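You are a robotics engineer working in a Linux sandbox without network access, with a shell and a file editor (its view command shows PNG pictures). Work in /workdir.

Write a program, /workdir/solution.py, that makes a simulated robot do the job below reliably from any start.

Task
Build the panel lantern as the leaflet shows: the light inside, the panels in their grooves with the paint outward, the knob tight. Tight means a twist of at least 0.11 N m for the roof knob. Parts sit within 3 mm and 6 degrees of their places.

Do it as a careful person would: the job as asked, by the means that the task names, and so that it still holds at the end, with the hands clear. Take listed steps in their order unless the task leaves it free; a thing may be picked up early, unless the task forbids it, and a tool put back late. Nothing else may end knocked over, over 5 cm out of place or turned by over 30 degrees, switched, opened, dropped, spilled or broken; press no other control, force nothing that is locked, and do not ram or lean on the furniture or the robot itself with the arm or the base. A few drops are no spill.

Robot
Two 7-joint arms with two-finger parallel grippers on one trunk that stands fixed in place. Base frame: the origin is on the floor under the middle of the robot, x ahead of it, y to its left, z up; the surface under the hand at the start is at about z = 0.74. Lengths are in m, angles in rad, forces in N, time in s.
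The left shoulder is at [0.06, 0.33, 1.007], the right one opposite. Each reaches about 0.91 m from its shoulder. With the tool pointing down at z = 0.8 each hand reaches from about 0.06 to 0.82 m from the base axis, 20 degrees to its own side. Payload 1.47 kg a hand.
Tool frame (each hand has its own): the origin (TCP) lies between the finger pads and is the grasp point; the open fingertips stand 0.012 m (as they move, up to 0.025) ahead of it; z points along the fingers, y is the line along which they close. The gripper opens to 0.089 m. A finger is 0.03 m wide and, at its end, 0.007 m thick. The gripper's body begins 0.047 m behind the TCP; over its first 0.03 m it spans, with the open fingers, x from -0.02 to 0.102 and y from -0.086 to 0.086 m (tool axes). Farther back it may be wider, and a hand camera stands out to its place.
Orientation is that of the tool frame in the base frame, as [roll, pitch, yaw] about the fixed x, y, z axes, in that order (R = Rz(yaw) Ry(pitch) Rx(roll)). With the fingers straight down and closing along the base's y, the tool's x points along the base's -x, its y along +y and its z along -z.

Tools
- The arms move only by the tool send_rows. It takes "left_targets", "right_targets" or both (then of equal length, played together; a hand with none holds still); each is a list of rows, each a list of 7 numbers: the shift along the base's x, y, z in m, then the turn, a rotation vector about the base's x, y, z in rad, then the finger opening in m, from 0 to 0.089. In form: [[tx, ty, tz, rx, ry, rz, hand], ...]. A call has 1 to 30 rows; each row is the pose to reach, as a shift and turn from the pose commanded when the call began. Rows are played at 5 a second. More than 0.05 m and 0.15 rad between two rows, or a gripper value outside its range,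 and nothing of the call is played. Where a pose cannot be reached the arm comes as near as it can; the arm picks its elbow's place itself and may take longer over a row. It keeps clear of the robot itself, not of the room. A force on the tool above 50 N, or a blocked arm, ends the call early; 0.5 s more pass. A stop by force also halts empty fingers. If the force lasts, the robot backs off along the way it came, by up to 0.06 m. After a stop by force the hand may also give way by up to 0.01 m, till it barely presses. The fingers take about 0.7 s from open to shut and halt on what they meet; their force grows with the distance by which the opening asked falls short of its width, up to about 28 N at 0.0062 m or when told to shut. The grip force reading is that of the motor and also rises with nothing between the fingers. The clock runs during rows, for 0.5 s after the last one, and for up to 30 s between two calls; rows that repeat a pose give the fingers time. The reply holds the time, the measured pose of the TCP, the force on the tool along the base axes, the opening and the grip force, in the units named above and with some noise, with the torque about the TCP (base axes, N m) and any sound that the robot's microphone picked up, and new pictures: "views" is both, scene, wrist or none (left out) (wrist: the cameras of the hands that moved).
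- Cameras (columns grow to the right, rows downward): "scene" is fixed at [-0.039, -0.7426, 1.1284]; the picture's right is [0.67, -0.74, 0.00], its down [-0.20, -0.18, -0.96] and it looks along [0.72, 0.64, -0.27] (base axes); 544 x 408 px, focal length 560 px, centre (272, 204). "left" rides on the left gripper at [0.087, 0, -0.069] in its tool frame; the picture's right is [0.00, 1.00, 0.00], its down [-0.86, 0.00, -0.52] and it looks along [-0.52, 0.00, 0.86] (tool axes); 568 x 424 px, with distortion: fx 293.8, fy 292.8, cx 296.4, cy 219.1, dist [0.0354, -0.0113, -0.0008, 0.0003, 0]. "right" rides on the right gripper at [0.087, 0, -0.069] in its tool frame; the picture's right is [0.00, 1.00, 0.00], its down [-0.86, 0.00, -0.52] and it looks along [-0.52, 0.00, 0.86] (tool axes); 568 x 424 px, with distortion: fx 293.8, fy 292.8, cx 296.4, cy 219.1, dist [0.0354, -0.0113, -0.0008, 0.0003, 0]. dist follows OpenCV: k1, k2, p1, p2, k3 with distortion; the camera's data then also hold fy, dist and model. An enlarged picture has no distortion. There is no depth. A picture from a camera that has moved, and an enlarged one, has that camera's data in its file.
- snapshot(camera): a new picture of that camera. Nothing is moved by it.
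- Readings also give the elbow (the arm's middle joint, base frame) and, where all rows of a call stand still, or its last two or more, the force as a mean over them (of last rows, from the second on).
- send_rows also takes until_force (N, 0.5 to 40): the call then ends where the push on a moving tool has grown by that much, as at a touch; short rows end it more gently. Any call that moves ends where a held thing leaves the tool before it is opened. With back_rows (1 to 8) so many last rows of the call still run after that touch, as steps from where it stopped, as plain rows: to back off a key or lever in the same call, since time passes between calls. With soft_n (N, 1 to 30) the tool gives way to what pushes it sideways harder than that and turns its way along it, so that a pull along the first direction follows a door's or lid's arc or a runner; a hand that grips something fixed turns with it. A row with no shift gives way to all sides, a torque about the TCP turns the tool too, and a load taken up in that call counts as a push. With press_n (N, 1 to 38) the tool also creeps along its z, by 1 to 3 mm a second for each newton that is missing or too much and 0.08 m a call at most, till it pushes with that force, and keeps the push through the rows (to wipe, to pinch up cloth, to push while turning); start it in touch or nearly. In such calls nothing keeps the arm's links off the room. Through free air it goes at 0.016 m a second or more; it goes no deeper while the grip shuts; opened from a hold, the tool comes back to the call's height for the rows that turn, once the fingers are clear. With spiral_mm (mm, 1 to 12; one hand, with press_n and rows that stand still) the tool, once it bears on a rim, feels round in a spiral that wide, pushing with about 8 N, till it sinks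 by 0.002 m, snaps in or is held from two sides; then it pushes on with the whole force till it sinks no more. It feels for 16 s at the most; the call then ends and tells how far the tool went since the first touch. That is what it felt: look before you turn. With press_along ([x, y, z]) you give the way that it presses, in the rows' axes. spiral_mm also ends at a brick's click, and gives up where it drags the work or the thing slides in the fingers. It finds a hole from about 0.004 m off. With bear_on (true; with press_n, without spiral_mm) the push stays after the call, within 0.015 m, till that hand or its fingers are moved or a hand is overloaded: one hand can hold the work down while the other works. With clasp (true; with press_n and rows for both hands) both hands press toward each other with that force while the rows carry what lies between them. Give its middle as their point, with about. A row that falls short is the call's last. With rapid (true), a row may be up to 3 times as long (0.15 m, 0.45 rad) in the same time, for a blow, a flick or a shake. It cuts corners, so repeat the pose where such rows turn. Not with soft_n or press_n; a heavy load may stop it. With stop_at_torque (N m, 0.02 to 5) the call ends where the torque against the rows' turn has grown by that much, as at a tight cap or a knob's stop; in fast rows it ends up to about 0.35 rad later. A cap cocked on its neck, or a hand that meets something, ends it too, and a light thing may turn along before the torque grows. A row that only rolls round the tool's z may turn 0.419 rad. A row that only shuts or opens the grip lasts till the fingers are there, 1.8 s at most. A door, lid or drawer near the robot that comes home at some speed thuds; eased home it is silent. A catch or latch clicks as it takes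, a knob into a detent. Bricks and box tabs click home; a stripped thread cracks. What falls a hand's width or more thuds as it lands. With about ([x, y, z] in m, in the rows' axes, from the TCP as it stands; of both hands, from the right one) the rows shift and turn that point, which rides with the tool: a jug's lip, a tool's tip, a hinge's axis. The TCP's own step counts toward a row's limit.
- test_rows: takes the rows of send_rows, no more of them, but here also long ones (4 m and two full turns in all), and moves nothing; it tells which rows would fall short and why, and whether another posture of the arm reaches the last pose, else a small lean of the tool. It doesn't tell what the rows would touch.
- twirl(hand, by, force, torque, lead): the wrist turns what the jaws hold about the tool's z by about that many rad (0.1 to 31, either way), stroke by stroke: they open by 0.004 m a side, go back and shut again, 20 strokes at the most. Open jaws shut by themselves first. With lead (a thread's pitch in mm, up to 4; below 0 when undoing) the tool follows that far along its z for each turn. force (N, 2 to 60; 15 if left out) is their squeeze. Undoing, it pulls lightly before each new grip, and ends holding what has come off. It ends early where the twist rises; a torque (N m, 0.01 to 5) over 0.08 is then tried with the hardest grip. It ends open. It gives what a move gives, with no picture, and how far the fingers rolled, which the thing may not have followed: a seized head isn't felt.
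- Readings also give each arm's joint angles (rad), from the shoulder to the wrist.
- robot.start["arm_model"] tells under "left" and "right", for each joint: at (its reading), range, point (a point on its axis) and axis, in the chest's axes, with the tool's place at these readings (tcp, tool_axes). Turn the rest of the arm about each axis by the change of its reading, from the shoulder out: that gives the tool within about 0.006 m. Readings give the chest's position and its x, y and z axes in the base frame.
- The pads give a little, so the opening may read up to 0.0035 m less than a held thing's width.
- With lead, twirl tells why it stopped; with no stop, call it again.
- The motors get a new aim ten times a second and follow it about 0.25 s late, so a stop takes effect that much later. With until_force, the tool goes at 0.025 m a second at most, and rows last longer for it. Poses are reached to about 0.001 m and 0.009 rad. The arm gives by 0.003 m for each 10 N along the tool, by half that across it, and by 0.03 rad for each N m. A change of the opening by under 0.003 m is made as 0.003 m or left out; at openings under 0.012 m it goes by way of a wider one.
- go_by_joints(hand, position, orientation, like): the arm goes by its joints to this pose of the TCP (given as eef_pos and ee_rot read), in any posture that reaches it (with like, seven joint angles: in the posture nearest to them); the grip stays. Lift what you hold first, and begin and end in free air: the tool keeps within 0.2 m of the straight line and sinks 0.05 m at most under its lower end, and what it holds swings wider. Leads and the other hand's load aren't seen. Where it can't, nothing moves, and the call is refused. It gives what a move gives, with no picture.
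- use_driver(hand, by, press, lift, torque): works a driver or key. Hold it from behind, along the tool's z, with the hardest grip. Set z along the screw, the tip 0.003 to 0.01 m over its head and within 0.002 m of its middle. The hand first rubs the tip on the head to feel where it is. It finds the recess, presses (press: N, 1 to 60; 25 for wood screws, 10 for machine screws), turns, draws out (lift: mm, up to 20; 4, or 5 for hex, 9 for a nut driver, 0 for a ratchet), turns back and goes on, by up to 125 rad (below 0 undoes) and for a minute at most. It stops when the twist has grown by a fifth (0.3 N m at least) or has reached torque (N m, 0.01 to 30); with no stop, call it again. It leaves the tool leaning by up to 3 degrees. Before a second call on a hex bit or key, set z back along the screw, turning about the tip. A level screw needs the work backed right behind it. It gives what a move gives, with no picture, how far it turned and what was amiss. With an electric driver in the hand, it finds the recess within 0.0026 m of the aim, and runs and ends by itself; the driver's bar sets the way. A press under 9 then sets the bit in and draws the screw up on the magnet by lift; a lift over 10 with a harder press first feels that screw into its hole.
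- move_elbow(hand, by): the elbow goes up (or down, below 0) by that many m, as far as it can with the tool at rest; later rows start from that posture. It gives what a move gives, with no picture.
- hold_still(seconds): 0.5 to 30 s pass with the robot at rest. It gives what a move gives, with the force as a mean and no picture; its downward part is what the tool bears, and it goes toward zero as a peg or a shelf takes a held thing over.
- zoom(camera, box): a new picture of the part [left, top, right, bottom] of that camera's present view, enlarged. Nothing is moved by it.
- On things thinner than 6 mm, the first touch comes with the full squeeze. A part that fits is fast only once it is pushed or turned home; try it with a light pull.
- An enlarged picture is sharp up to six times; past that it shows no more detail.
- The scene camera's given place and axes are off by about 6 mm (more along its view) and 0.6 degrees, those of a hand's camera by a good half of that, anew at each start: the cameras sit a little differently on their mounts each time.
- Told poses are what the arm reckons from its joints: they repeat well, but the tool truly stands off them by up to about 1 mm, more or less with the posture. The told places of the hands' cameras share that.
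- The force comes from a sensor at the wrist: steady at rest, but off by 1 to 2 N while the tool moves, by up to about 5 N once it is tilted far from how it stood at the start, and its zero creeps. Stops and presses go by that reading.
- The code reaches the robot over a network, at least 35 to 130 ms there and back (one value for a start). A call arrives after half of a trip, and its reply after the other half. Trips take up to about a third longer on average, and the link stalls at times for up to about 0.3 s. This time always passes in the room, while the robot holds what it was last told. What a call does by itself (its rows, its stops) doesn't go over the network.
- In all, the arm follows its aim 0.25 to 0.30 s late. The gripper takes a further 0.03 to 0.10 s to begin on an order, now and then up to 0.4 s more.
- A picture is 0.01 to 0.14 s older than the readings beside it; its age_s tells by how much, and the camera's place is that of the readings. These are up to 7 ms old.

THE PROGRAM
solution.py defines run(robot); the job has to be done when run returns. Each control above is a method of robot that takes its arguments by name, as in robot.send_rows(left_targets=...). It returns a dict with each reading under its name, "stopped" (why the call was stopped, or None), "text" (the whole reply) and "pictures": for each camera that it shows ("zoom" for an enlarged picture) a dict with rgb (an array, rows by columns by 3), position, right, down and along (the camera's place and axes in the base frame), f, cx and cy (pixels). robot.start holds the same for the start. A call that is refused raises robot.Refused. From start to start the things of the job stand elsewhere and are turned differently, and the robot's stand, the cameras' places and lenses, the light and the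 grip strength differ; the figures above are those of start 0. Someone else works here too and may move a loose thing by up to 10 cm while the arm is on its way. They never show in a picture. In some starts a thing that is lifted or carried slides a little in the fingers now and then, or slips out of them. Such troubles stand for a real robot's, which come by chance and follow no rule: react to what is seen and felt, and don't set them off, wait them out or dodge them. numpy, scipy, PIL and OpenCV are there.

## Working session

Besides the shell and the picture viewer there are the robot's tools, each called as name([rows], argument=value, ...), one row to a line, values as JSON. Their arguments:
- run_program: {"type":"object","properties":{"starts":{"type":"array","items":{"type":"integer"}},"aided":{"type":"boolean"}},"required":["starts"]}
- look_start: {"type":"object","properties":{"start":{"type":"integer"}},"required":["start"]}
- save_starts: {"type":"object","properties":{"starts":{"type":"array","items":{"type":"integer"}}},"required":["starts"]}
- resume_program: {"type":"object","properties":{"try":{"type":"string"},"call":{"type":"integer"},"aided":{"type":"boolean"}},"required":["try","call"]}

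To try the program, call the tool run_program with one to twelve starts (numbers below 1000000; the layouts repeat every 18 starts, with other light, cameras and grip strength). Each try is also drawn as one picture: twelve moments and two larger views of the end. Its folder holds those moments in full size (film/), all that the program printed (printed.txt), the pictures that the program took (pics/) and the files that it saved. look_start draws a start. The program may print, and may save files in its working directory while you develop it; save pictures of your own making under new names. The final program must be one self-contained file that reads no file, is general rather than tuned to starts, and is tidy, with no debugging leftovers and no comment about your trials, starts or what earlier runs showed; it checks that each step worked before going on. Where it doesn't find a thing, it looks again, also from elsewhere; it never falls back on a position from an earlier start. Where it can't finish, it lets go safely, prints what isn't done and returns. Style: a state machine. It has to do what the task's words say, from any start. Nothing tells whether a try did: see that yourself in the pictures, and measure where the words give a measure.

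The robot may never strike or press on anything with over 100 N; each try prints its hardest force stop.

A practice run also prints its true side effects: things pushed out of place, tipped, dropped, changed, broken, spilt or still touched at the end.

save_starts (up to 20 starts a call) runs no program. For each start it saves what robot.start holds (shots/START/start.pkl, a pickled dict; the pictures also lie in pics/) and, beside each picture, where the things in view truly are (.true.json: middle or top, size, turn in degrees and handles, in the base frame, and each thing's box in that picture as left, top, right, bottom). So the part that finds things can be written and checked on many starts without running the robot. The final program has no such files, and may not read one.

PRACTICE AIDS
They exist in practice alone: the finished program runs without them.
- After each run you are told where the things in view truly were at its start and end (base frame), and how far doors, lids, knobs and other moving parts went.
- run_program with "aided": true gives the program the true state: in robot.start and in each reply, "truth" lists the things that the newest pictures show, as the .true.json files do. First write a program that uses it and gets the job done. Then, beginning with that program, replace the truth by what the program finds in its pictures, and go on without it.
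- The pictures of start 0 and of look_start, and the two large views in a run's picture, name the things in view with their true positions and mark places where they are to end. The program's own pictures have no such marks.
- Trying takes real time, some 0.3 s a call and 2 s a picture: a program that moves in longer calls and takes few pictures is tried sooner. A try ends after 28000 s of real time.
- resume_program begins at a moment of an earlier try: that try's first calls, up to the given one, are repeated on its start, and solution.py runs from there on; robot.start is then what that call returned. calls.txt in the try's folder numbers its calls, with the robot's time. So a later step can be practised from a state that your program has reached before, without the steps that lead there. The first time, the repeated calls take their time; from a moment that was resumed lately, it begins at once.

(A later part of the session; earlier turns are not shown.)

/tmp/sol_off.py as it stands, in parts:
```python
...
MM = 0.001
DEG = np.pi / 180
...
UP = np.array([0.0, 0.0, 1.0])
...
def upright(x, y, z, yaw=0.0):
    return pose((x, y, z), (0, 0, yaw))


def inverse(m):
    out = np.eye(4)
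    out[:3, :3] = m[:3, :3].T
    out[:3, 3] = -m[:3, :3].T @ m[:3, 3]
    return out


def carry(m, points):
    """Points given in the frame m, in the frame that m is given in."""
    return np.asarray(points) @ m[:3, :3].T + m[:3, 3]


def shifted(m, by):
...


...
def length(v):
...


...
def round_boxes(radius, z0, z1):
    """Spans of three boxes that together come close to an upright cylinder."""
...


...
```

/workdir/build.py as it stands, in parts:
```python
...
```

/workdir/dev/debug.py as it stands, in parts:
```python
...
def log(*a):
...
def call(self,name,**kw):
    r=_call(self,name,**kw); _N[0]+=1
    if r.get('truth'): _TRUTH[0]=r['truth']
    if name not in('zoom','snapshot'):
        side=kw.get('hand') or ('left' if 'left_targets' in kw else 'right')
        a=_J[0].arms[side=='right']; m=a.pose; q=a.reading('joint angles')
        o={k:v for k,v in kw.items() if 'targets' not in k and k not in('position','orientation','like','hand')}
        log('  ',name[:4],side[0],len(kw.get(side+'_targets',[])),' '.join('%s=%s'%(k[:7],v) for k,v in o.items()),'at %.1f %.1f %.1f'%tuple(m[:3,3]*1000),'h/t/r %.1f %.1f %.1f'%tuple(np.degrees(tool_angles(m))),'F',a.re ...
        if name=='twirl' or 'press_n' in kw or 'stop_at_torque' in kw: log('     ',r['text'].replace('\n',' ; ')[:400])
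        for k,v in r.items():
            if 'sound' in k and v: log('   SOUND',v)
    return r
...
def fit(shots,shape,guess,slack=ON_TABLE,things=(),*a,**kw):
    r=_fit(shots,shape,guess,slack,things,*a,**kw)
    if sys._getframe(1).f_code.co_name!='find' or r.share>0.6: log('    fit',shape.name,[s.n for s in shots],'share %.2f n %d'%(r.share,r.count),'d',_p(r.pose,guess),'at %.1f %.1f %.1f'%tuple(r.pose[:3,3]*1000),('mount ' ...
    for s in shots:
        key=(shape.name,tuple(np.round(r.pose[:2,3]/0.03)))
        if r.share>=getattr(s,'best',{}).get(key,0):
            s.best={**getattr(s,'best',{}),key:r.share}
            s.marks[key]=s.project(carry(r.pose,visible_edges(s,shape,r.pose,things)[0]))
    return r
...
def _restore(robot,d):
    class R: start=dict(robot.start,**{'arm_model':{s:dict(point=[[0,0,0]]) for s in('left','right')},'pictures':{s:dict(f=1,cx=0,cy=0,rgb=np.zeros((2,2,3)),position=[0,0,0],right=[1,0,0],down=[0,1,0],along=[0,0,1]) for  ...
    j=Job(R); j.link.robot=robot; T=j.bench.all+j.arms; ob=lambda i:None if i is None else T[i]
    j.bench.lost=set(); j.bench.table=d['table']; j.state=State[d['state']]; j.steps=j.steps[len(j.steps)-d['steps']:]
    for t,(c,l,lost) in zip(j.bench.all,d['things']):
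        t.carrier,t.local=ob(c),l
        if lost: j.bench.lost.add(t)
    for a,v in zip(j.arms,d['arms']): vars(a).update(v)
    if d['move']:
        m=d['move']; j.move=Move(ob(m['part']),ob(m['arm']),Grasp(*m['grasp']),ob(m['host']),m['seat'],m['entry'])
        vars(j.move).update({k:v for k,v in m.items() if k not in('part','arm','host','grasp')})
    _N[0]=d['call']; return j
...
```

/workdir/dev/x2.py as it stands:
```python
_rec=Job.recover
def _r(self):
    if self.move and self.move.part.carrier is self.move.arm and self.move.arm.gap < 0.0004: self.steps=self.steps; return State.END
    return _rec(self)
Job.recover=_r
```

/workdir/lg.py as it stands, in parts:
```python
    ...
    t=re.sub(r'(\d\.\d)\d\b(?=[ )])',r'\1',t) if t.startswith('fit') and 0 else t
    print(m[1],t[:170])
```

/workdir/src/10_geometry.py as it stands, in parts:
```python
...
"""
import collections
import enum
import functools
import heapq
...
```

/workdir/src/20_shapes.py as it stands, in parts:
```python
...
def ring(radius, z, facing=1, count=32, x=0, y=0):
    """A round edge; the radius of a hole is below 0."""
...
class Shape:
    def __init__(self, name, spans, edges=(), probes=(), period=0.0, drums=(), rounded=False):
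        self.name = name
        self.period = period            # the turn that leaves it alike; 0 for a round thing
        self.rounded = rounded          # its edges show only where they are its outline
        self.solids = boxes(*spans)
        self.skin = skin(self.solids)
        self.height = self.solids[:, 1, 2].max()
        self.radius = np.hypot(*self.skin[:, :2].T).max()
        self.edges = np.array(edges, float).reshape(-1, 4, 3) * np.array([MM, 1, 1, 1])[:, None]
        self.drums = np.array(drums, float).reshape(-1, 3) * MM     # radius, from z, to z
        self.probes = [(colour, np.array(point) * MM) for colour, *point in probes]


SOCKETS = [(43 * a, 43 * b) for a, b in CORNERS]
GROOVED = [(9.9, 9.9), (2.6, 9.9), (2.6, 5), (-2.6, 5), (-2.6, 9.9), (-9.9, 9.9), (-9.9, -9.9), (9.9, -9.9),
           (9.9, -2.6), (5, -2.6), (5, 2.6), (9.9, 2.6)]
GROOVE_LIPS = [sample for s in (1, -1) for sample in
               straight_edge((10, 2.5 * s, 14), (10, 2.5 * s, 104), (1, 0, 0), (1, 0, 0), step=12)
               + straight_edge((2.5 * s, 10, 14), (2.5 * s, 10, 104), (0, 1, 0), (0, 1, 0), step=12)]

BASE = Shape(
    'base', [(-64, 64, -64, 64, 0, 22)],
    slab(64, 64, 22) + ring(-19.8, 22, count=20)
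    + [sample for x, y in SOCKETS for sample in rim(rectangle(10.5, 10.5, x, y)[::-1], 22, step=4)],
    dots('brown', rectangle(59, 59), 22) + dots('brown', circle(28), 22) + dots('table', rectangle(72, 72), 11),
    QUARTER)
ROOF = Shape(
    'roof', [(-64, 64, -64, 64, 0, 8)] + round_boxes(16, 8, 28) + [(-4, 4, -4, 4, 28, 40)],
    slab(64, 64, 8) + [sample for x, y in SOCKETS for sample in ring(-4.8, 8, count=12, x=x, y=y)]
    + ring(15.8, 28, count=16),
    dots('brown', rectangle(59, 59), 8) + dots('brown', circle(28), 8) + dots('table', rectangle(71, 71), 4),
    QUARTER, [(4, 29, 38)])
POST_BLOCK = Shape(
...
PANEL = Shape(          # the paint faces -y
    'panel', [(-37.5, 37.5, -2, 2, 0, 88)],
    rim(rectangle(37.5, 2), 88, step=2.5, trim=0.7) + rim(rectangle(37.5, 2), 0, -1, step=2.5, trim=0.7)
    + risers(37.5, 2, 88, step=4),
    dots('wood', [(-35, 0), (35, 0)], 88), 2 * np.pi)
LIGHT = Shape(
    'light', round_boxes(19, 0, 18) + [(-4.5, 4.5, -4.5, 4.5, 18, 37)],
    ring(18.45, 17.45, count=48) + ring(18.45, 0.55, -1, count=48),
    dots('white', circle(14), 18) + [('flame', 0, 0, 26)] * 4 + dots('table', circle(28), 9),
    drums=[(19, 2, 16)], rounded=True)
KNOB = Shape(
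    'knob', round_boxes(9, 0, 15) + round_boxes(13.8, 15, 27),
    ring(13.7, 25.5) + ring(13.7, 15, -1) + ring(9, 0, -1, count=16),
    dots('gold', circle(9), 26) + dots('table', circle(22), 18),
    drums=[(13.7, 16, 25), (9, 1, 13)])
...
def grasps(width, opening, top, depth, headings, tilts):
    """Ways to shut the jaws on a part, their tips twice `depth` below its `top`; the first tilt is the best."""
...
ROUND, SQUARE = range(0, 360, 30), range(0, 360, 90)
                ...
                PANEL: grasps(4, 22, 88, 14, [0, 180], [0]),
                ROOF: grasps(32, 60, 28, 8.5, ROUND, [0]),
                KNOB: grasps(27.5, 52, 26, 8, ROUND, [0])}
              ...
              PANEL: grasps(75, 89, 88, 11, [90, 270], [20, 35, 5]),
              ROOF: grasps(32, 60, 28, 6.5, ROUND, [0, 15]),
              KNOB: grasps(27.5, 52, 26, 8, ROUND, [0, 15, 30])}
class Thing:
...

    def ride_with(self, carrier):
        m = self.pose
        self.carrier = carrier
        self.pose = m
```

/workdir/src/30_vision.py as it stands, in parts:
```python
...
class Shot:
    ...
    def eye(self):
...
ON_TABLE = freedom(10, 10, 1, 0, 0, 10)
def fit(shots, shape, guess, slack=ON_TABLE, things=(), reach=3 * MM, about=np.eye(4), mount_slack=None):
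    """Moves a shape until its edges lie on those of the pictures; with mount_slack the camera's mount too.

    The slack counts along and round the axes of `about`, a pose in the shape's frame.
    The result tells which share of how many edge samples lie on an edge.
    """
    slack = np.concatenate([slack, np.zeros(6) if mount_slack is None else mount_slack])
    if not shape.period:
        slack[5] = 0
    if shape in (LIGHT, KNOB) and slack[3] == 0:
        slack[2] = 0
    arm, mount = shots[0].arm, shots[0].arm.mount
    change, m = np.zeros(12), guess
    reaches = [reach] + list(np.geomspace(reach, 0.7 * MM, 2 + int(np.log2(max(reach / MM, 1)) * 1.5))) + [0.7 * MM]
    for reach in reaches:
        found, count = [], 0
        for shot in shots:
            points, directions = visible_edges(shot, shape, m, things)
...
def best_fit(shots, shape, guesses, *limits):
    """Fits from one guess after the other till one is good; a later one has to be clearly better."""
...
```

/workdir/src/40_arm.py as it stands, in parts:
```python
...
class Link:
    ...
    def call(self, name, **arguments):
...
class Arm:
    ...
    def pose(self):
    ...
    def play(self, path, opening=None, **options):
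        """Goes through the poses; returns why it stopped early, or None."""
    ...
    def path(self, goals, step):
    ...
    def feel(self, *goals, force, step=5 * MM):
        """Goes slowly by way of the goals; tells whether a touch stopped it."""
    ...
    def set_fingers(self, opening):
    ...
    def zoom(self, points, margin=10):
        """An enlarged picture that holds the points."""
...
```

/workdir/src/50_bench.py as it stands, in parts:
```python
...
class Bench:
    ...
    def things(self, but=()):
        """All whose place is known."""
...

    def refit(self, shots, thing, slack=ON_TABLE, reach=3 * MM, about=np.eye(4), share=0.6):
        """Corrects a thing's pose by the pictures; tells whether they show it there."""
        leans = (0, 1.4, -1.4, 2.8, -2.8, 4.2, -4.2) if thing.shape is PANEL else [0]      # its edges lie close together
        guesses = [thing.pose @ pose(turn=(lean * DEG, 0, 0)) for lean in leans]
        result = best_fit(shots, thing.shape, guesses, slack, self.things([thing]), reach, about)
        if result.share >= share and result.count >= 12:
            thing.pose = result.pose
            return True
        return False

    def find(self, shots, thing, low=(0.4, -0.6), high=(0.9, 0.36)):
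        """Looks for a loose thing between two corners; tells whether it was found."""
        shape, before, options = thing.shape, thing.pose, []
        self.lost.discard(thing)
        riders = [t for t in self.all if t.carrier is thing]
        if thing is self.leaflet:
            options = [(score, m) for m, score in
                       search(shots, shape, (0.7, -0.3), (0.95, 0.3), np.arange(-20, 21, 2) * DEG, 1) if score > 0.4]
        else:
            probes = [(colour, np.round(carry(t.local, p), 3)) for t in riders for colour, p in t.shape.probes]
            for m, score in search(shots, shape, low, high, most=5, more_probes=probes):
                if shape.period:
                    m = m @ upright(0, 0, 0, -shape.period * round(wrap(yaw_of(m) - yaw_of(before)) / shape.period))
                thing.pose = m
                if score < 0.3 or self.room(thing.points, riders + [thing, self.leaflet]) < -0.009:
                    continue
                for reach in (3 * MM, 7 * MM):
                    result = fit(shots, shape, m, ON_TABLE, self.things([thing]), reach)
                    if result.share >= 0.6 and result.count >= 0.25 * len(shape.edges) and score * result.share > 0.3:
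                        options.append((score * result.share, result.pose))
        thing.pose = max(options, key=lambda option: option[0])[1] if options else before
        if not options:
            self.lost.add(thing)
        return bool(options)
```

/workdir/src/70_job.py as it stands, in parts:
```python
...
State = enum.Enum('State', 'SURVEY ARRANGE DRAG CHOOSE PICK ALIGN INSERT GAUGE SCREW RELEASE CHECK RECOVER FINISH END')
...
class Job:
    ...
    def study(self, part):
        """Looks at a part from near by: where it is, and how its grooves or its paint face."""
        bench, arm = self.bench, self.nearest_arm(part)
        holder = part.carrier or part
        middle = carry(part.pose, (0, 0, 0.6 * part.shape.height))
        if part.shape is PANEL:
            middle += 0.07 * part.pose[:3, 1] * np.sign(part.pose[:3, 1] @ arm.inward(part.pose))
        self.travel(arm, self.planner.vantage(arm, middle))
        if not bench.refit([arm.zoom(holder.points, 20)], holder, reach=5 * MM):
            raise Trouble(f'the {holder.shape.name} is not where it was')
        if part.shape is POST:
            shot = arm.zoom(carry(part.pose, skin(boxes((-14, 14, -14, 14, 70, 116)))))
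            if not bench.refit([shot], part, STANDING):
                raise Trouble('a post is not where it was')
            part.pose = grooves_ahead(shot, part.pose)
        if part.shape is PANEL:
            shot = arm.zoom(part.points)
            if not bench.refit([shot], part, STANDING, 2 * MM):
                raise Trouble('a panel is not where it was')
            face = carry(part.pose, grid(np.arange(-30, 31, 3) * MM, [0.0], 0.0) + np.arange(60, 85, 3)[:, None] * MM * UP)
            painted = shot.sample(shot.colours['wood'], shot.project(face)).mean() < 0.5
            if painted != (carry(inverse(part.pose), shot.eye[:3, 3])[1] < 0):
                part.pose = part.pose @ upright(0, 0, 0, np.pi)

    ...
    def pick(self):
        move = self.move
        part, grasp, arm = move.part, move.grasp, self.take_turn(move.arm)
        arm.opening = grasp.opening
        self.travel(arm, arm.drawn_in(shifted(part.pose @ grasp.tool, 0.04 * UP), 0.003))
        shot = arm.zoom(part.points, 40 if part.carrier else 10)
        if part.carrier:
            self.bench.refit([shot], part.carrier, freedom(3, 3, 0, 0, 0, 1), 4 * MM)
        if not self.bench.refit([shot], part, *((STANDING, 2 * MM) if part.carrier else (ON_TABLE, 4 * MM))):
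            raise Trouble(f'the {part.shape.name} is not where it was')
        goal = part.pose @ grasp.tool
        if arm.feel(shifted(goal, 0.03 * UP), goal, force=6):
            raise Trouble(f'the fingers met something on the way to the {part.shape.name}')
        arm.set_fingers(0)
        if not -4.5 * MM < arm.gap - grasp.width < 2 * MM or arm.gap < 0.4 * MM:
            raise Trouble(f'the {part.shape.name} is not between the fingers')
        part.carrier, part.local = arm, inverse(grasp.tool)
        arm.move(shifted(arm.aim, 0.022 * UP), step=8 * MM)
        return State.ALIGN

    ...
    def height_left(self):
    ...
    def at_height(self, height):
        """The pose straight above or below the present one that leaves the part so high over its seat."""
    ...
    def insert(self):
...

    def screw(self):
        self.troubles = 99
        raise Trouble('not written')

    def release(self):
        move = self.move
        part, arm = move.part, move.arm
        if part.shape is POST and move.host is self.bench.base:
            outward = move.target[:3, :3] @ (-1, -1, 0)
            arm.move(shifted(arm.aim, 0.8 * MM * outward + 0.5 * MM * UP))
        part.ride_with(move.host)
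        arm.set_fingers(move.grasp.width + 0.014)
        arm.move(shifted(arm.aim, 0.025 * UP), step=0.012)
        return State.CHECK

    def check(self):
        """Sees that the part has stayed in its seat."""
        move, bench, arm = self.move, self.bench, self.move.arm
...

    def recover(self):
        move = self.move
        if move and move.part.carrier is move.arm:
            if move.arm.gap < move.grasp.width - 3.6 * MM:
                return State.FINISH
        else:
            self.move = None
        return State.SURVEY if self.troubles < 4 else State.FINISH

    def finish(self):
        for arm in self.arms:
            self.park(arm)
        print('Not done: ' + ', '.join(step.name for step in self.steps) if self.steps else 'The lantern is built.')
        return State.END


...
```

```bash
cd /workdir; cat > /tmp/e.py <<'E'
import sys; sys.path.insert(0,'dev'); from ed import *
sub(G,"import collections\n","import collections\nimport copy\n")
sub(S,"""        self.probes = [(colour, np.array(point) * MM) for colour, *point in probes]
""","""        self.probes = [(colour, np.array(point) * MM) for colour, *point in probes]

    def joined(self, others):
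        \"\"\"This shape and others, given with their poses in its frame and square to it, as one.\"\"\"
        whole = copy.copy(self)
        for shape, m in others:
            whole.solids = np.concatenate([whole.solids, np.sort(carry(m, shape.solids), axis=1)])
            if shape.period:
                edges = shape.edges @ m[:3, :3].T
                edges[:, 0] += m[:3, 3]
                whole.edges = np.concatenate([whole.edges, edges])
        return whole
""")
sub(S,"round_boxes(16, 8, 28)","round_boxes(18, 8, 28)")
sub(S,"+ ring(15.8, 28, count=16),","+ ring(17.6, 27.4, count=16) + ring(3.3, 40, count=10),")
sub(S,"QUARTER, [(4, 29, 38)])","QUARTER, [(18, 12, 25), (4, 30, 38)])")
sub(S,"ROOF: grasps(32, 60, 28, 8.5, ROUND, [0]),","ROOF: grasps(36, 60, 28, 8.5, SQUARE, [0]),")
sub(S,"ROOF: grasps(32, 60, 28, 6.5","ROOF: grasps(36, 60, 28, 6.5")
sub(S,"""    def ride_with(self, carrier):""","""    def rides_on(self, thing):
        return self.carrier is thing or isinstance(self.carrier, Thing) and self.carrier.rides_on(thing)

    def ride_with(self, carrier):""")
sub(V,"if shape in (LIGHT, KNOB) and slack[3] == 0:","if not shape.period and slack[3] == 0:")
cut(B,"    def refit(self","    def find(self",'''    def fit(self, shots, thing, slack=ON_TABLE, reach=3 * MM, about=np.eye(4)):
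        """Fits a thing near its known pose; the base and the roof count as one with all that is built on them."""
        riders = [t for t in self.all if t.rides_on(thing) and thing.shape in (BASE, ROOF)]
        shape = thing.shape.joined([(t.shape, inverse(thing.pose) @ t.pose) for t in riders]) if riders else thing.shape
        leans = (0, 1.4, -1.4, 2.8, -2.8, 4.2, -4.2) if shape is PANEL else [0]      # its edges lie close together
        guesses = [thing.pose @ pose(turn=(lean * DEG, 0, 0)) for lean in leans]
        return best_fit(shots, shape, guesses, slack, self.things(riders + [thing]), reach, about)

    def refit(self, shots, thing, *limits, share=0.6):
        """Corrects a thing's pose by the pictures; tells whether they show it there."""
        result = self.fit(shots, thing, *limits)
        if result.share >= share and result.count >= 12:
            thing.pose = result.pose
            return True
        return False

''')
sub(B,"result = fit(shots, shape, m, ON_TABLE, self.things([thing]), reach)","result = self.fit(shots, thing, ON_TABLE, reach)")
sub(J,"holder, reach=5 * MM)","holder, ON_TABLE, 5 * MM)")
cut(J,"    def screw(self):","    def release(self):",'''    def screw(self):
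        move, arm = self.move, self.move.arm
        arm.feel(self.at_height(move.entry - 8 * MM), force=3, step=MM)
        log('left', self.height_left())
        self.link.call('zoom', camera='scene', box=[0, 0, 544, 408])
        arm.zoom(move.part.points, 40)
        for k in range(3):
            arm.play([arm.aim @ upright(0, 0, 0, 0.2 * j) for j in range(1, 6)], press_n=5)
            log('left', self.height_left())
        for k in range(3):
            self.link.call('twirl', hand=arm.side, by=12, lead=2, torque=0.14)
            arm.aim = arm.pose
            log('left', self.height_left())
            arm.zoom(move.part.points, 40)
        return State.END

''')
sub(J,"""        if not -4.5 * MM < arm.gap - grasp.width < 2 * MM or arm.gap < 0.4 * MM:
""","""        if not -4.5 * MM < arm.gap - grasp.width < 2 * MM or arm.gap < 0.4 * MM:
            arm.set_fingers(grasp.opening)
""")
sub(D,"if sys._getframe(1).f_code.co_name!='find' or r.share>0.6","if sys._getframe(3).f_code.co_name!='find' or r.share>0.6")
E
python3 /tmp/e.py && python3 build.py dev 016_start3 515 CHOOSE +dev/x2.py
```

```text
['CHOOSE']
```

resume_program(try="016_start3", call=515, aided=true)

```text
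start 3: the program ran to its end; ended at 756 s after 15 calls; force stops 0; side effects: none; picture: runs/017_start3/film.png
truly, at the start (base frame, m): lantern base middle [0.574, -0.025, 0.751], turned 171.0 degrees; battery tea light middle [0.723, 0.277, 0.758], turned 86.0 degrees; grooved post middle [0.633, -0.183, 0.806], turned -90.0 degrees; grooved post middle [0.633, -0.243, 0.806], turned 90.0 degrees; grooved post middle [0.693, -0.183, 0.806], turned 0.0 degrees; grooved post middle [0.693, -0.243, 0.806], turned -180.0 degrees; poured panel middle [0.499, 0.188, 0.792], turned -102.0 degrees; poured panel middle [0.545, 0.178, 0.792], turned -102.0 degrees; poured panel middle [0.587, 0.169, 0.792], turned -102.0 degrees; poured panel middle [0.633, 0.16, 0.792], turned -102.0 degrees; lantern roof middle [0.565, -0.362, 0.76], turned -14.0 degrees; roof knob middle [0.729, -0.324, 0.754], turned 134.0 degrees; slotted block middle [0.566, 0.174, 0.751], turned -102.0 degrees; post block middle [0.663, -0.213, 0.752], turned -90.0 degrees
truly, at the end (base frame, m): lantern base middle [0.576, -0.027, 0.751], turned 173.0 degrees; battery tea light middle [0.577, -0.028, 0.774], turned 48.0 degrees; grooved post middle [0.539, 0.021, 0.806], turned -96.0 degrees; grooved post middle [0.624, 0.011, 0.806], turned 173.0 degrees; grooved post middle [0.614, -0.075, 0.806], turned 83.0 degrees; grooved post middle [0.528, -0.065, 0.806], turned -7.0 degrees; poured panel middle [0.581, 0.016, 0.806], turned 174.0 degrees; poured panel middle [0.534, -0.021, 0.806], turned -97.0 degrees; poured panel middle [0.57, -0.07, 0.806], turned -7.0 degrees; poured panel middle [0.619, -0.031, 0.806], turned 83.0 degrees; lantern roof middle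 [0.568, -0.355, 0.76], turned -14.0 degrees; roof knob middle [0.729, -0.324, 0.754], turned 134.0 degrees; post block middle [0.663, -0.213, 0.752], turned -90.0 degrees
CHOOSE: the left hand did not arrive: out of reach
ALIGN: the right hand did not arrive: stopped in row 5 (right hand): the held thing left the tool; the commanded pose is now the measured one
```

```bash
cd /workdir; python3 lg.py 017_start3 515 560 | cut -c1-160; sed -n 512,520p runs/016_start3/calls.txt
```

```text
515 CHOOSE the roof 
516 send l 16  at 379.6 420.3 1163.1 -0.1 30.0 -0.1 F [-0.3  0.1  0.3] Tz -0.02 gap 18.0 
516 TROUBLE the left hand did not arrive: out of reach
516 RECOVER the roof 
516 SURVEY the roof 
517 send l 11  at 510.4 129.9 1110.4 -0.1 30.0 -0.0 F [-0.4  0.3  0. ] Tz -0.05 gap 18.0 
519 send r 8  at 509.5 -250.4 1109.4 0.3 30.0 0.1 F [ 1.9 -1.4 -0.2] Tz 0.11 gap 18.0 
520 fit base [518, 520] 0.74 n 1419 d (0.83 -0.95 0.21 | 0.00 0.00 0.78) at 576.2 -27.1 739.2  T -0.2 0.1 0.8 y0 t0
520 fit roof [518, 520] 0.93 n 169 d (-0.31 -0.27 -0.17 | 0.00 0.00 -0.02) at 563.9 -361.9 740.1  T 1.1 -0.1 -0.1 y1 t0
520 fit panel block [518, 520] 1.00 n 131 d (-0.52 0.08 0.71 | 0.00 0.00 -0.01) at 566.2 175.0 738.3  T -1.2 -1.0 1.7 y0 t0
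520 fit post block [518, 520] 0.73 n 142 d (-0.41 -0.17 -0.09 | 0.00 0.00 -0.03) at 662.4 -213.8 738.1  T 0.6 0.8 1.9 y0 t0
520 fit knob [518, 520] 0.85 n 61 d (-0.36 -0.10 0.00 | 0.00 0.00 0.00) at 727.7 -324.8 740.0  T 1.3 0.8 -0.5 y0 t0
520 ARRANGE the roof 
520 CHOOSE the roof 
521 send l 11  at 380.1 419.8 1080.3 0.4 30.0 -0.0 F [-0.2  0.3  0. ] Tz -0.04 gap 18.0 
522 send r 8  at 518.5 -359.0 910.5 -3.2 25.0 -0.0 F [ 2.1 -1.3 -0.1] Tz 0.08 gap 18.0 
523 fit roof [523] 0.83 n 127 d (1.10 0.15 -0.68 | 0.00 0.00 -0.06) at 565.0 -362.0 739.5  T 0.0 -0.0 0.5 y1 t0
523 PICK the roof right roof try 0
524 send r 5  at 564.9 -361.6 901.8 -14.5 -0.0 0.1 F [ 0.8 -0.6  0. ] Tz -0.01 gap 60.0 
525 send r 18 u6 at 564.7 -362.2 813.3 -14.5 -0.0 0.1 F [ 1.2 -0.3  0.1] Tz 0.0 gap 60.0 
526 fit roof [526] 0.93 n 149 d (-0.53 0.71 -0.57 | 0.00 0.00 0.02) at 564.6 -361.2 738.9  T 0.4 -0.8 1.1 y1 t0
527 send r 9 u6 at 564.5 -361.1 772.2 -14.5 -0.0 0.1 F [ 0.8 -0.4 -0.2] Tz -0.01 gap 60.0 
528 send r 1  at 564.4 -361.0 772.7 -14.5 0.1 0.0 F [ 0.8 -0.3 -0.1] Tz -0.01 gap 36.0 
529 send r 4  at 564.4 -361.4 794.7 -14.5 0.1 0.0 F [ 0.8 -0.5 -1. ] Tz -0.01 gap 36.0 
529 ALIGN the roof right roof try 0
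530 send r 16  at 564.5 -360.1 904.9 -14.5 -0.0 0.3 F [ 0.9 -0.2 -0.2] Tz -0.02 gap 0.0 STOP row 5 (right hand): the held thing left the tool; the comma
530 TROUBLE the right hand did not arrive: stopped in row 5 (right hand): the held thing left the tool; the commanded pose is now the measured one
530 END
512 726.3 s send_rows
513 727.8 s send_rows
514 731.0 s send_rows
515 731.1 s zoom
516 735.1 s send_rows
517 737.3 s send_rows
518 737.4 s zoom
519 739.4 s send_rows
520 743.7 s send_rows
```

```bash
cd /workdir; cat > /tmp/e.py <<'E'
import sys; sys.path.insert(0,'dev'); from ed import *
cut(J,"    def recover(self):","    def finish(self):",'''    def recover(self):
        move = self.move
        if move and move.part.carrier is move.arm and move.arm.gap < move.grasp.width - 3.6 * MM:
            move.part.ride_with(None)
            self.bench.lost.add(move.part)
            move.arm.set_fingers(move.grasp.opening)
        if move and move.part.carrier is not move.arm:
            self.move = None
        return State.SURVEY if self.troubles < 4 else State.FINISH

''')
sub(D,"    for a,v in zip(j.arms,d['arms']): vars(a).update(v)\n","""    for a,v in zip(j.arms,d['arms']):
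        vars(a).update(v)
        if length((a.aim-a.pose)[:3,3])>0.003: print('aim differs',a.side,a.aim[:3,3],a.pose[:3,3]); a.aim=a.pose
""")
E
python3 /tmp/e.py && python3 build.py dev 016_start3 515 CHOOSE
```

```text
['CHOOSE']
```

resume_program(try="016_start3", call=515, aided=true)

```text
start 3: the program ran to its end; ended at 946 s after 45 calls; force stops 0; side effects: none; picture: runs/018_start3/film.png
truly, at the start (base frame, m): lantern base middle [0.574, -0.025, 0.751], turned 171.0 degrees; battery tea light middle [0.723, 0.277, 0.758], turned 86.0 degrees; grooved post middle [0.633, -0.183, 0.806], turned -90.0 degrees; grooved post middle [0.633, -0.243, 0.806], turned 90.0 degrees; grooved post middle [0.693, -0.183, 0.806], turned 0.0 degrees; grooved post middle [0.693, -0.243, 0.806], turned -180.0 degrees; poured panel middle [0.499, 0.188, 0.792], turned -102.0 degrees; poured panel middle [0.545, 0.178, 0.792], turned -102.0 degrees; poured panel middle [0.587, 0.169, 0.792], turned -102.0 degrees; poured panel middle [0.633, 0.16, 0.792], turned -102.0 degrees; lantern roof middle [0.565, -0.362, 0.76], turned -14.0 degrees; roof knob middle [0.729, -0.324, 0.754], turned 134.0 degrees; slotted block middle [0.566, 0.174, 0.751], turned -102.0 degrees; post block middle [0.663, -0.213, 0.752], turned -90.0 degrees
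truly, at the end (base frame, m): lantern base middle [0.579, -0.028, 0.751], turned 172.0 degrees; battery tea light middle [0.579, -0.029, 0.774], turned 48.0 degrees; grooved post middle [0.542, 0.02, 0.806], turned -98.0 degrees; grooved post middle [0.627, 0.009, 0.806], turned 172.0 degrees; grooved post middle [0.615, -0.077, 0.806], turned 83.0 degrees; grooved post middle [0.53, -0.066, 0.806], turned -8.0 degrees; poured panel middle [0.585, 0.014, 0.806], turned 173.0 degrees; poured panel middle [0.536, -0.023, 0.806], turned -98.0 degrees; poured panel middle [0.573, -0.071, 0.806], turned -7.0 degrees; poured panel middle [0.621, -0.035, 0.806], turned 82.0 degrees; lantern roof middle [0.579, -0.029, 0.872], turned -8.0 degrees; roof knob middle [0.579, -0.029, 0.895], turned 159.0 degrees; post block middle [0.663, -0.213, 0.752], turned -90.0 degrees; slotted block middle [0.565, 0.174, 0.751], turned -103.0 degrees; lantern leaflet middle [0.865, -0.021, 0.873], turned -89.0 degrees
aim differs left [ 0.58681703 -0.01197616  0.92571493] [ 0.5869 -0.0114  1.0093]
```

```bash
cd /workdir; python3 lg.py 018_start3 524 600 | cut -c1-330; ls runs/018_start3/ | grep ov_ | tr '\n' ' '
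```

```text
524 send r 4  at 565.0 -361.3 795.0 -14.3 0.1 0.1 F [ 1.2 -0.5 -1.2] Tz 0.0 gap 36.0 
524 ALIGN the roof right roof try 0
525 send r 16  at 575.5 -26.2 916.1 -7.8 0.2 0.1 F [ 0.9 -0.3 -1. ] Tz 0.0 gap 36.0 
526 fit roof [526] 0.88 n 122 d (-0.54 0.33 1.31 | -0.34 0.13 -0.08) at 575.1 -25.8 882.9  T -0.1 -0.3 0.1 y-0 t0
526 fit base [526] 0.83 n 93 d (0.58 -1.04 -0.33 | 0.00 0.00 1.28) at 576.0 -27.2 738.6  T 0.0 0.2 1.4 y-0 t0
527 send r 5 u4 at 575.6 -28.2 899.5 -6.8 0.4 0.5 F [ 1.  -0.5 -0.9] Tz 0.0 gap 36.0 
528 fit roof [528] 0.87 n 128 d (0.26 0.30 0.08 | 0.07 0.06 0.02) at 575.7 -27.3 866.4  T 0.4 -0.6 0.6 y-0 t0
528 fit base [528] 0.76 n 78 d (0.17 0.28 -0.29 | 0.00 0.00 -0.38) at 576.2 -26.9 738.4  T -0.2 -0.1 1.6 y0 t0
528 INSERT the roof right roof try 0
529 send r 9 u3 at 576.1 -28.2 892.1 -6.8 0.4 0.5 F [ 1.  -0.3 -0.8] Tz 0.0 gap 36.0 
530 send r 5 u6 at 576.3 -27.4 884.7 -6.8 0.3 0.2 F [ 0.6 -0.4  0.3] Tz 0.01 gap 36.0 STOP row 5 (right hand): the force on the tool changed by as muc
530 RESULT roof try 0 RELEASE off x -0.79..-0.14 y -0.72..-0.07 left 1.2
530 RELEASE the roof right roof try 0
531 send r 1  at 576.4 -27.4 884.6 -6.8 0.3 0.2 F [ 0.6 -0.2 -0.1] Tz 0.0 gap 50.0 
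532 send r 4  at 575.8 -27.8 910.4 -6.8 0.3 0.2 F [ 1.  -0.5  0. ] Tz -0.01 gap 50.0 
532 CHECK the roof right roof try 0
533 send r 9  at 543.4 -46.0 966.6 30.9 30.0 0.2 F [ 1.8 -0.4  0.2] Tz 0.09 gap 50.0 
534 fit base [534] 0.80 n 133 d (-0.35 -0.18 0.89 | 0.00 0.00 0.22) at 575.8 -27.1 739.2  T 0.2 0.1 0.8 y-0 t0
534 fit roof [534] 0.82 n 85 d (0.13 -0.06 0.01 | 0.23 0.30 -0.01) at 575.9 -27.2 851.3  T -0.0 -0.7 0.7 y-0 t0
534 ARRANGE the knob 
534 CHOOSE the knob 
535 send r 7  at 370.3 -148.6 1086.7 30.8 30.2 0.2 F [ 1.5 -0.3  0.3] Tz 0.07 gap 50.0 
536 go_b r 0  at 371.3 -147.3 1087.4 30.5 9.8 -0.0 F [ 1.1 -0.5  0. ] Tz 0.01 gap 50.0 
537 send r 13  at 681.9 -325.7 934.4 0.4 25.0 0.2 F [ 1.7 -1.5  0. ] Tz 0.09 gap 50.0 
538 fit knob [538] 1.00 n 32 d (0.86 1.40 0.00 | 0.00 0.00 0.00) at 729.0 -323.3 740.0  T 0.0 -0.7 -0.5 y0 t0
538 PICK the knob right knob try 0
539 send r 5  at 728.8 -323.5 930.8 -0.1 0.1 -0.0 F [ 0.7 -0.3  0.1] Tz -0.01 gap 52.8 
540 send r 24 u6 at 728.3 -323.1 813.4 -0.1 0.2 -0.0 F [ 0.6 -0.4 -0.1] Tz 0.01 gap 52.8 
541 fit knob [541] 0.97 n 62 d (0.31 0.03 0.00 | 0.00 0.00 0.00) at 729.3 -323.2 740.0  T -0.3 -0.8 -0.5 y0 t0
542 send r 8 u6 at 728.1 -323.4 773.6 -0.1 0.1 -0.0 F [ 0.7 -0.2  0.1] Tz 0.0 gap 52.8 
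543 send r 1  at 727.9 -323.3 773.4 -0.1 0.1 -0.0 F [ 0.7 -0.2  0.1] Tz -0.01 gap 27.6 
544 send r 4  at 728.6 -323.5 795.5 -0.1 0.2 -0.0 F [ 0.6 -0.3 -0.5] Tz -0.01 gap 27.6 
544 ALIGN the knob right knob try 0
545 send r 16  at 574.8 -27.7 943.0 22.8 0.1 0.4 F [ 0.8 -0.2 -0.4] Tz -0.01 gap 27.6 
546 fit knob [546] 0.94 n 49 d (0.57 0.60 0.03 | -0.01 -0.05 -0.00) at 575.1 -26.7 908.9  T 0.9 -1.2 0.6 y0 t0
546 fit roof [546] 0.78 n 63 d (-0.40 0.40 -0.33 | 0.00 0.00 -0.55) at 575.6 -26.7 850.9  T 0.3 -1.2 1.1 y1 t0
547 send r 4 u4 at 574.9 -28.1 929.6 22.2 0.1 0.4 F [ 0.6 -0.4  0.1] Tz 0.0 gap 27.6 
548 fit knob [548] 1.00 n 50 d (0.11 0.10 0.03 | -0.01 -0.07 -0.00) at 575.2 -26.9 895.6  T 0.8 -0.9 0.9 y0 t0
548 fit roof [548] 0.88 n 33 d (-0.12 -0.08 0.10 | -0.00 0.00 -0.42) at 575.4 -26.8 851.0  T 0.5 -1.1 1.0 y1 t0
548 SCREW the knob right knob try 0
549 send r 13 u3 at 575.2 -27.7 921.1 22.2 0.1 0.1 F [ 0.9 -0.4  0.6] Tz -0.01 gap 27.6 STOP row 13 (right hand): the force on the tool changed by as mu
549 left 0.008030879729237883
552 send r 5 press_n=5 at 575.6 -26.7 920.7 -35.0 -0.2 0.5 F [0.8 0.4 4.8] Tz 0.01 gap 27.6 
552 time_s: 789.9 ; left_eef_pos: [0.3797, 0.4197, 1.0799] ; left_ee_rot: [-3.139, -0.52, -0.005] ; left_contact_force: [-0.4, 0.2, 0.4] ; left_ft_torque: [-0.04, -0.02, -0.0
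552 left 0.007630879729237816
553 send r 5 press_n=5 at 575.7 -27.0 920.6 -92.5 -0.6 0.5 F [1.9 0.6 4.1] Tz 0.01 gap 27.6 
553 time_s: 791.5 ; left_eef_pos: [0.3798, 0.4197, 1.0799] ; left_ee_rot: [-3.139, -0.52, -0.005] ; left_contact_force: [-0.5, -0.1, 0.1] ; left_ft_torque: [0.01, -0.06, -0.0
553 left 0.007530879729237827
554 send r 5 press_n=5 at 575.5 -26.9 920.4 -149.7 -0.7 0.2 F [1.8 0.4 4.1] Tz 0.02 gap 27.6 
554 time_s: 793.1 ; left_eef_pos: [0.3797, 0.4197, 1.08] ; left_ee_rot: [-3.139, -0.52, -0.005] ; left_contact_force: [-0.3, 0.0, 0.3] ; left_ft_torque: [-0.01, -0.01, -0.02]
554 left 0.007330879729237849
555 twir r 0 by=12 lead=2 torque=0.14 at 576.1 -28.2 919.3 -117.6 0.3 -0.2 F [ 0.7 -0.3  0. ] Tz -0.01 gap 41.3 
555 time_s: 841.5 ; left_eef_pos: [0.3798, 0.4197, 1.0799] ; left_ee_rot: [-3.139, -0.52, -0.005] ; left_contact_force: [-0.3, -0.2, 0.2] ; left_mean force: [-0.36, -0.07, 0.
555 left 0.006230879729237859
557 twir r 0 by=12 lead=2 torque=0.14 at 577.1 -30.1 918.4 -85.0 -0.5 -0.4 F [ 0.7 -0.1  0.2] Tz -0.01 gap 41.3 
557 time_s: 890.2 ; left_eef_pos: [0.3798, 0.4196, 1.0799] ; left_ee_rot: [-3.139, -0.52, -0.005] ; left_contact_force: [-0.5, 0.2, 0.3] ; left_mean force: [-0.36, 0.18, 0.26
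557 left 0.005330879729237847
559 twir r 0 by=12 lead=2 torque=0.14 at 578.0 -30.5 917.9 10.2 -0.4 0.5 F [0.7 0.2 0. ] Tz -0.01 gap 41.6 STOP t the wrist rose to the torque asked for
559 time_s: 945.8 ; left_eef_pos: [0.3798, 0.4197, 1.0799] ; left_ee_rot: [-3.139, -0.52, -0.005] ; left_contact_force: [-0.6, 0.3, 0.2] ; left_mean force: [-0.46, 0.22, 0.23
559 left 0.004830879729237902
560 END
ov_518.jpg ov_521.jpg ov_526.jpg ov_528.jpg ov_534.jpg ov_538.jpg ov_541.jpg ov_546.jpg ov_548.jpg 
```

```bash
cd /workdir; cat > /tmp/e.py <<'E'
import sys; sys.path.insert(0,'dev'); from ed import *
sub(D,"log('     ',r['text'].replace('\\n',' ; ')[:400])","log('     ',' ; '.join(l for l in r['text'].split('\\n') if not l.startswith(('left_','right_','chest','time_s')))[:400])")
E
python3 /tmp/e.py; cat > dev/x3.py <<'E'
def _screw(self):
    move, arm = self.move, self.move.arm
    arm.feel(self.at_height(move.entry - 8 * MM), force=3, step=MM)
    log('left', self.height_left())
    for k in range(4):
        r=self.link.call('twirl', hand=arm.side, by=31, lead=1.25, torque=0.12)
        arm.aim = arm.pose
        log('left', self.height_left(), [k for k in r if not k.startswith(('left_','right_'))])
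        if r['stopped']: break
    arm.zoom(move.part.points, 60)
    arm.set_fingers(0)
    for tq in (0.17,0.22):
        arm.play([arm.aim]*5, press_n=12)
        arm.aim=arm.pose
        arm.play([arm.aim @ upright(0, 0, 0, 0.02 * j) for j in range(1, 26)], press_n=12, stop_at_torque=tq)
        arm.aim=arm.pose
        self.link.call('hold_still',seconds=0.5)
        arm.zoom(move.part.points, 60)
    arm.set_fingers(0.045)
    arm.move(shifted(arm.aim,0.04*UP))
    self.bench.refit([arm.zoom(self.bench.roof.points, 20)],self.bench.roof)
    return State.END
Job.screw=_screw
E
python3 build.py dev 018_start3 548 SCREW +dev/x3.py
```

```text
['SCREW']
```

resume_program(try="018_start3", call=548, aided=true)

```text
start 3: the program ran to its end; ended at 958 s after 17 calls; force stops 0; side effects: none; picture: runs/019_start3/film.png
truly, at the start (base frame, m): lantern base middle [0.574, -0.025, 0.751], turned 171.0 degrees; battery tea light middle [0.723, 0.277, 0.758], turned 86.0 degrees; grooved post middle [0.633, -0.183, 0.806], turned -90.0 degrees; grooved post middle [0.633, -0.243, 0.806], turned 90.0 degrees; grooved post middle [0.693, -0.183, 0.806], turned 0.0 degrees; grooved post middle [0.693, -0.243, 0.806], turned -180.0 degrees; poured panel middle [0.499, 0.188, 0.792], turned -102.0 degrees; poured panel middle [0.545, 0.178, 0.792], turned -102.0 degrees; poured panel middle [0.587, 0.169, 0.792], turned -102.0 degrees; poured panel middle [0.633, 0.16, 0.792], turned -102.0 degrees; lantern roof middle [0.565, -0.362, 0.76], turned -14.0 degrees; roof knob middle [0.729, -0.324, 0.754], turned 134.0 degrees; slotted block middle [0.566, 0.174, 0.751], turned -102.0 degrees; post block middle [0.663, -0.213, 0.752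], turned -90.0 degrees
truly, at the end (base frame, m): lantern base middle [0.576, -0.028, 0.751], turned 176.0 degrees; battery tea light middle [0.577, -0.028, 0.774], turned 51.0 degrees; grooved post middle [0.536, 0.018, 0.806], turned -94.0 degrees; grooved post middle [0.622, 0.012, 0.806], turned 177.0 degrees; grooved post middle [0.616, -0.073, 0.806], turned 85.0 degrees; grooved post middle [0.53, -0.067, 0.806], turned -4.0 degrees; poured panel middle [0.579, 0.016, 0.806], turned 176.0 degrees; poured panel middle [0.533, -0.024, 0.806], turned -94.0 degrees; poured panel middle [0.573, -0.07, 0.806], turned -4.0 degrees; poured panel middle [0.619, -0.03, 0.806], turned 86.0 degrees; lantern roof middle [0.576, -0.027, 0.872], turned -4.0 degrees; roof knob middle [0.576, -0.027, 0.895], turned 159.0 degrees; slotted block middle [0.565, 0.174, 0.751], turned -103.0 degrees; post block middle [0.663, -0.213, 0.752], turned -90.0 degrees; lantern leaflet middle [0.865, -0.021, 0.873], turned -89.0 degrees
```

```bash
cd /workdir; sed -i 's/print(m\[1\],t\[:170\])/print(m[1],t[:330])/' lg.py; python3 lg.py 019_start3 524 600 | cut -c1-330
```

```text
549 send r 13 u3 at 575.5 -27.7 921.0 22.2 0.1 0.2 F [ 0.8 -0.3  0.3] Tz -0.01 gap 27.6 STOP row 13 (right hand): the force on the tool changed by as mu
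549 left 0.007930879729237894
550 twir r 0 by=31 lead=1.25 torque=0.12 at 575.6 -27.4 919.4 -137.8 -0.3 0.6 F [ 1.  -0.2  0.2] Tz -0.01 gap 41.3 
550 fingers rolled: 18.5 ; strokes: 7
550 left 0.006330879729237848 ['stopped', 'text', 'time_s', 'chest position', 'chest axes', 'fingers rolled', 'strokes', 'truth', 'pictures']
551 twir r 0 by=31 lead=1.25 torque=0.12 at 574.5 -26.1 918.1 -148.1 0.5 -0.1 F [0.8 0.  0.4] Tz -0.03 gap 41.3 
551 fingers rolled: 15.882 ; strokes: 6
551 left 0.00503087972923788 ['stopped', 'text', 'time_s', 'chest position', 'chest axes', 'fingers rolled', 'strokes', 'truth', 'pictures']
552 twir r 0 by=31 lead=1.25 torque=0.12 at 575.7 -27.0 917.6 72.3 -0.4 0.5 F [0.6 0.  0. ] Tz -0.02 gap 41.6 STOP t the wrist rose to the torque asked for
552 fingers rolled: 3.264 ; strokes: 4 ; stopped: the twist at the wrist rose to the torque asked for
552 left 0.0045308797292378244 ['stopped', 'text', 'time_s', 'chest position', 'chest axes', 'fingers rolled', 'strokes', 'truth', 'pictures']
554 send r 1  at 575.7 -27.0 917.7 72.3 -0.4 0.5 F [0.7 0.  0.1] Tz -0.02 gap 28.1 
555 send r 5 press_n=12 at 576.9 -26.0 917.5 72.3 -0.1 0.1 F [-1.7 -1.9 11.8] Tz 0.0 gap 28.1 
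555 right joints allow a turn about the tool's z of: [4.014, -2.793]
556 send r 25 press_n=12 stop_at=0.17 at 577.5 -25.2 915.0 57.3 -0.1 -0.1 F [ 0.2 -0.3 -0.2] Tz -0.01 gap 27.6 STOP row 15 (right hand): the torque grew by the amount asked; t
556 right joints allow a turn about the tool's z of: [3.665, -2.967] ; stopped in row 15 (right hand): the torque grew by the amount asked; the commanded pose is now the measured one
557 hold r 0 seconds=0.5 at 577.6 -25.3 915.0 57.3 -0.1 0.0 F [ 0.1 -0.3 -0.1] Tz -0.01 gap 27.6 
559 send r 5 press_n=12 at 578.9 -24.3 914.9 57.3 0.3 -0.2 F [-2.1 -2.3 13.1] Tz 0.02 gap 27.6 
559 right joints allow a turn about the tool's z of: [3.665, -2.967]
560 send r 25 press_n=12 stop_at=0.22 at 578.6 -24.3 914.5 53.9 0.3 -0.3 F [ 0.2 -0.6  0.4] Tz 0.02 gap 27.6 STOP row 4 (right hand): the torque grew by the amount asked; th
560 right joints allow a turn about the tool's z of: [3.665, -3.142] ; stopped in row 4 (right hand): the torque grew by the amount asked; the commanded pose is now the measured one
561 hold r 0 seconds=0.5 at 578.7 -24.3 914.5 54.0 0.3 -0.3 F [-0.1 -0.6  0.4] Tz 0.02 gap 27.6 
563 send r 1  at 578.7 -24.3 914.5 54.0 0.3 -0.3 F [ 0.5 -0.2  0.1] Tz -0.02 gap 45.2 
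564 send r 3  at 578.6 -24.4 954.2 54.0 0.3 -0.3 F [ 0.6 -0.1  0.1] Tz -0.02 gap 45.2 
565 fit roof [565] 0.62 n 112 d (0.54 0.55 -0.28 | 0.00 -0.00 3.37) at 576.1 -26.3 850.8  T -0.2 -0.6 1.2 y1 t0
565 END
```

```bash
cd /workdir; cat > dev/x3.py <<'E'
def _screw(self):
    move, arm = self.move, self.move.arm
    arm.feel(self.at_height(move.entry - 8 * MM), force=3, step=MM)
    for k in range(4):
        r=self.link.call('twirl', hand=arm.side, by=31, lead=1.25, torque=0.16)
        arm.aim = arm.pose
        if r['stopped']: break
    self.bench.refit([arm.zoom(self.bench.roof.points, 20)],self.bench.roof)
    for tq in (0.2,0.26,0.35):
        r=self.link.call('twirl', hand=arm.side, by=0.6, lead=1.25, torque=tq)
        arm.aim = arm.pose
        self.bench.refit([arm.zoom(self.bench.roof.points, 20)],self.bench.roof)
    return State.END
Job.screw=_screw
E
python3 build.py dev 018_start3 548 SCREW +dev/x3.py
```

```text
['SCREW']
```

resume_program(try="018_start3", call=548, aided=true)

```text
start 3: the program ran to its end; ended at 975 s after 11 calls; force stops 0; side effects: none; picture: runs/020_start3/film.png
truly, at the start (base frame, m): lantern base middle [0.574, -0.025, 0.751], turned 171.0 degrees; battery tea light middle [0.723, 0.277, 0.758], turned 86.0 degrees; grooved post middle [0.633, -0.183, 0.806], turned -90.0 degrees; grooved post middle [0.633, -0.243, 0.806], turned 90.0 degrees; grooved post middle [0.693, -0.183, 0.806], turned 0.0 degrees; grooved post middle [0.693, -0.243, 0.806], turned -180.0 degrees; poured panel middle [0.499, 0.188, 0.792], turned -102.0 degrees; poured panel middle [0.545, 0.178, 0.792], turned -102.0 degrees; poured panel middle [0.587, 0.169, 0.792], turned -102.0 degrees; poured panel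 middle [0.633, 0.16, 0.792], turned -102.0 degrees; lantern roof middle [0.565, -0.362, 0.76], turned -14.0 degrees; roof knob middle [0.729, -0.324, 0.754], turned 134.0 degrees; slotted block middle [0.566, 0.174, 0.751], turned -102.0 degrees; post block middle [0.663, -0.213, 0.752], turned -90.0 degrees
truly, at the end (base frame, m): lantern base middle [0.576, -0.028, 0.751], turned 125.0 degrees; grooved post middle [0.587, 0.032, 0.806], turned -145.0 degrees; grooved post middle [0.636, -0.039, 0.806], turned 125.0 degrees; grooved post middle [0.565, -0.088, 0.806], turned 35.0 degrees; grooved post middle [0.517, -0.017, 0.806], turned -55.0 degrees; poured panel middle [0.612, -0.004, 0.806], turned 124.0 degrees; poured panel middle [0.552, 0.008, 0.806], turned -146.0 degrees; poured panel middle [0.541, -0.052, 0.806], turned -56.0 degrees; poured panel middle [0.6, -0.064, 0.806], turned 34.0 degrees; lantern roof middle [0.576, -0.028, 0.872], turned -56.0 degrees; roof knob middle [0.576, -0.028, 0.895], turned 107.0 degrees; slotted block middle [0.565, 0.174, 0.751], turned -103.0 degrees; post block middle [0.663, -0.213, 0.752], turned -90.0 degrees; lantern leaflet middle [0.865, -0.021, 0.873], turned -89.0 degrees
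```

```bash
cd /workdir; python3 lg.py 020_start3 524 600 | cut -c1-230
```

```text
549 send r 13 u3 at 575.4 -27.8 921.3 22.2 0.1 0.2 F [ 0.8 -0.3  0.3] Tz -0.01 gap 27.6 STOP row 13 (right hand): the force on the tool changed by as mu
550 twir r 0 by=31 lead=1.25 torque=0.16 at 575.1 -26.5 919.3 -138.3 -0.5 0.5 F [ 1.  -0.2  0. ] Tz -0.01 gap 41.3 
550 fingers rolled: 18.5 ; strokes: 7
551 twir r 0 by=31 lead=1.25 torque=0.16 at 575.2 -27.7 918.6 -148.4 0.5 0.3 F [0.9 0.  0.1] Tz -0.02 gap 41.6 
551 fingers rolled: 15.882 ; strokes: 6
552 twir r 0 by=31 lead=1.25 torque=0.16 at 575.8 -28.0 918.3 63.7 -0.2 -0.6 F [ 0.7 -0.2  0.1] Tz -0.02 gap 41.6 STOP t the wrist rose to the torque asked for
552 fingers rolled: 3.264 ; strokes: 4 ; stopped: the twist at the wrist rose to the torque asked for
553 fit roof [553] 0.87 n 83 d (0.17 -0.50 -0.30 | 0.00 -0.00 2.10) at 575.5 -27.3 850.7  T 0.4 -0.6 1.3 y-0 t0
554 twir r 0 by=0.6 lead=1.25 torque=0.2 at 575.4 -28.4 918.7 51.8 -0.3 -0.5 F [ 0.6 -0.1  0.1] Tz -0.02 gap 41.6 STOP t the wrist rose to the torque asked for
554 fingers rolled: 0.035 ; strokes: 2 ; stopped: the twist at the wrist rose to the torque asked for
555 fit roof [555] 0.38 n 73 d (0.02 -0.14 -0.62 | 0.00 0.00 0.88) at 575.5 -27.4 850.1  T 0.4 -0.5 1.9 y-6 t0
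556 twir r 0 by=0.6 lead=1.25 torque=0.26 at 575.6 -28.5 919.0 18.2 -0.2 -0.5 F [0.1 0.  0. ] Tz -0.02 gap 41.6 
556 fingers rolled: 0.593 ; strokes: 2
557 fit roof [557] 0.31 n 83 d (-1.64 -0.49 0.11 | -0.00 0.00 -1.89) at 573.9 -27.6 850.8  T 2.0 -0.3 1.2 y-30 t0
558 twir r 0 by=0.6 lead=1.25 torque=0.35 at 575.3 -28.1 919.0 -16.2 -0.0 -0.4 F [ 0.5 -0.1  0. ] Tz -0.02 gap 41.6 
558 fingers rolled: 0.593 ; strokes: 1
559 fit roof [559] 0.28 n 90 d (-0.29 0.15 0.15 | -0.00 -0.00 1.53) at 575.3 -27.1 850.9  T 0.6 -0.8 1.1 y38 t0
559 END
```

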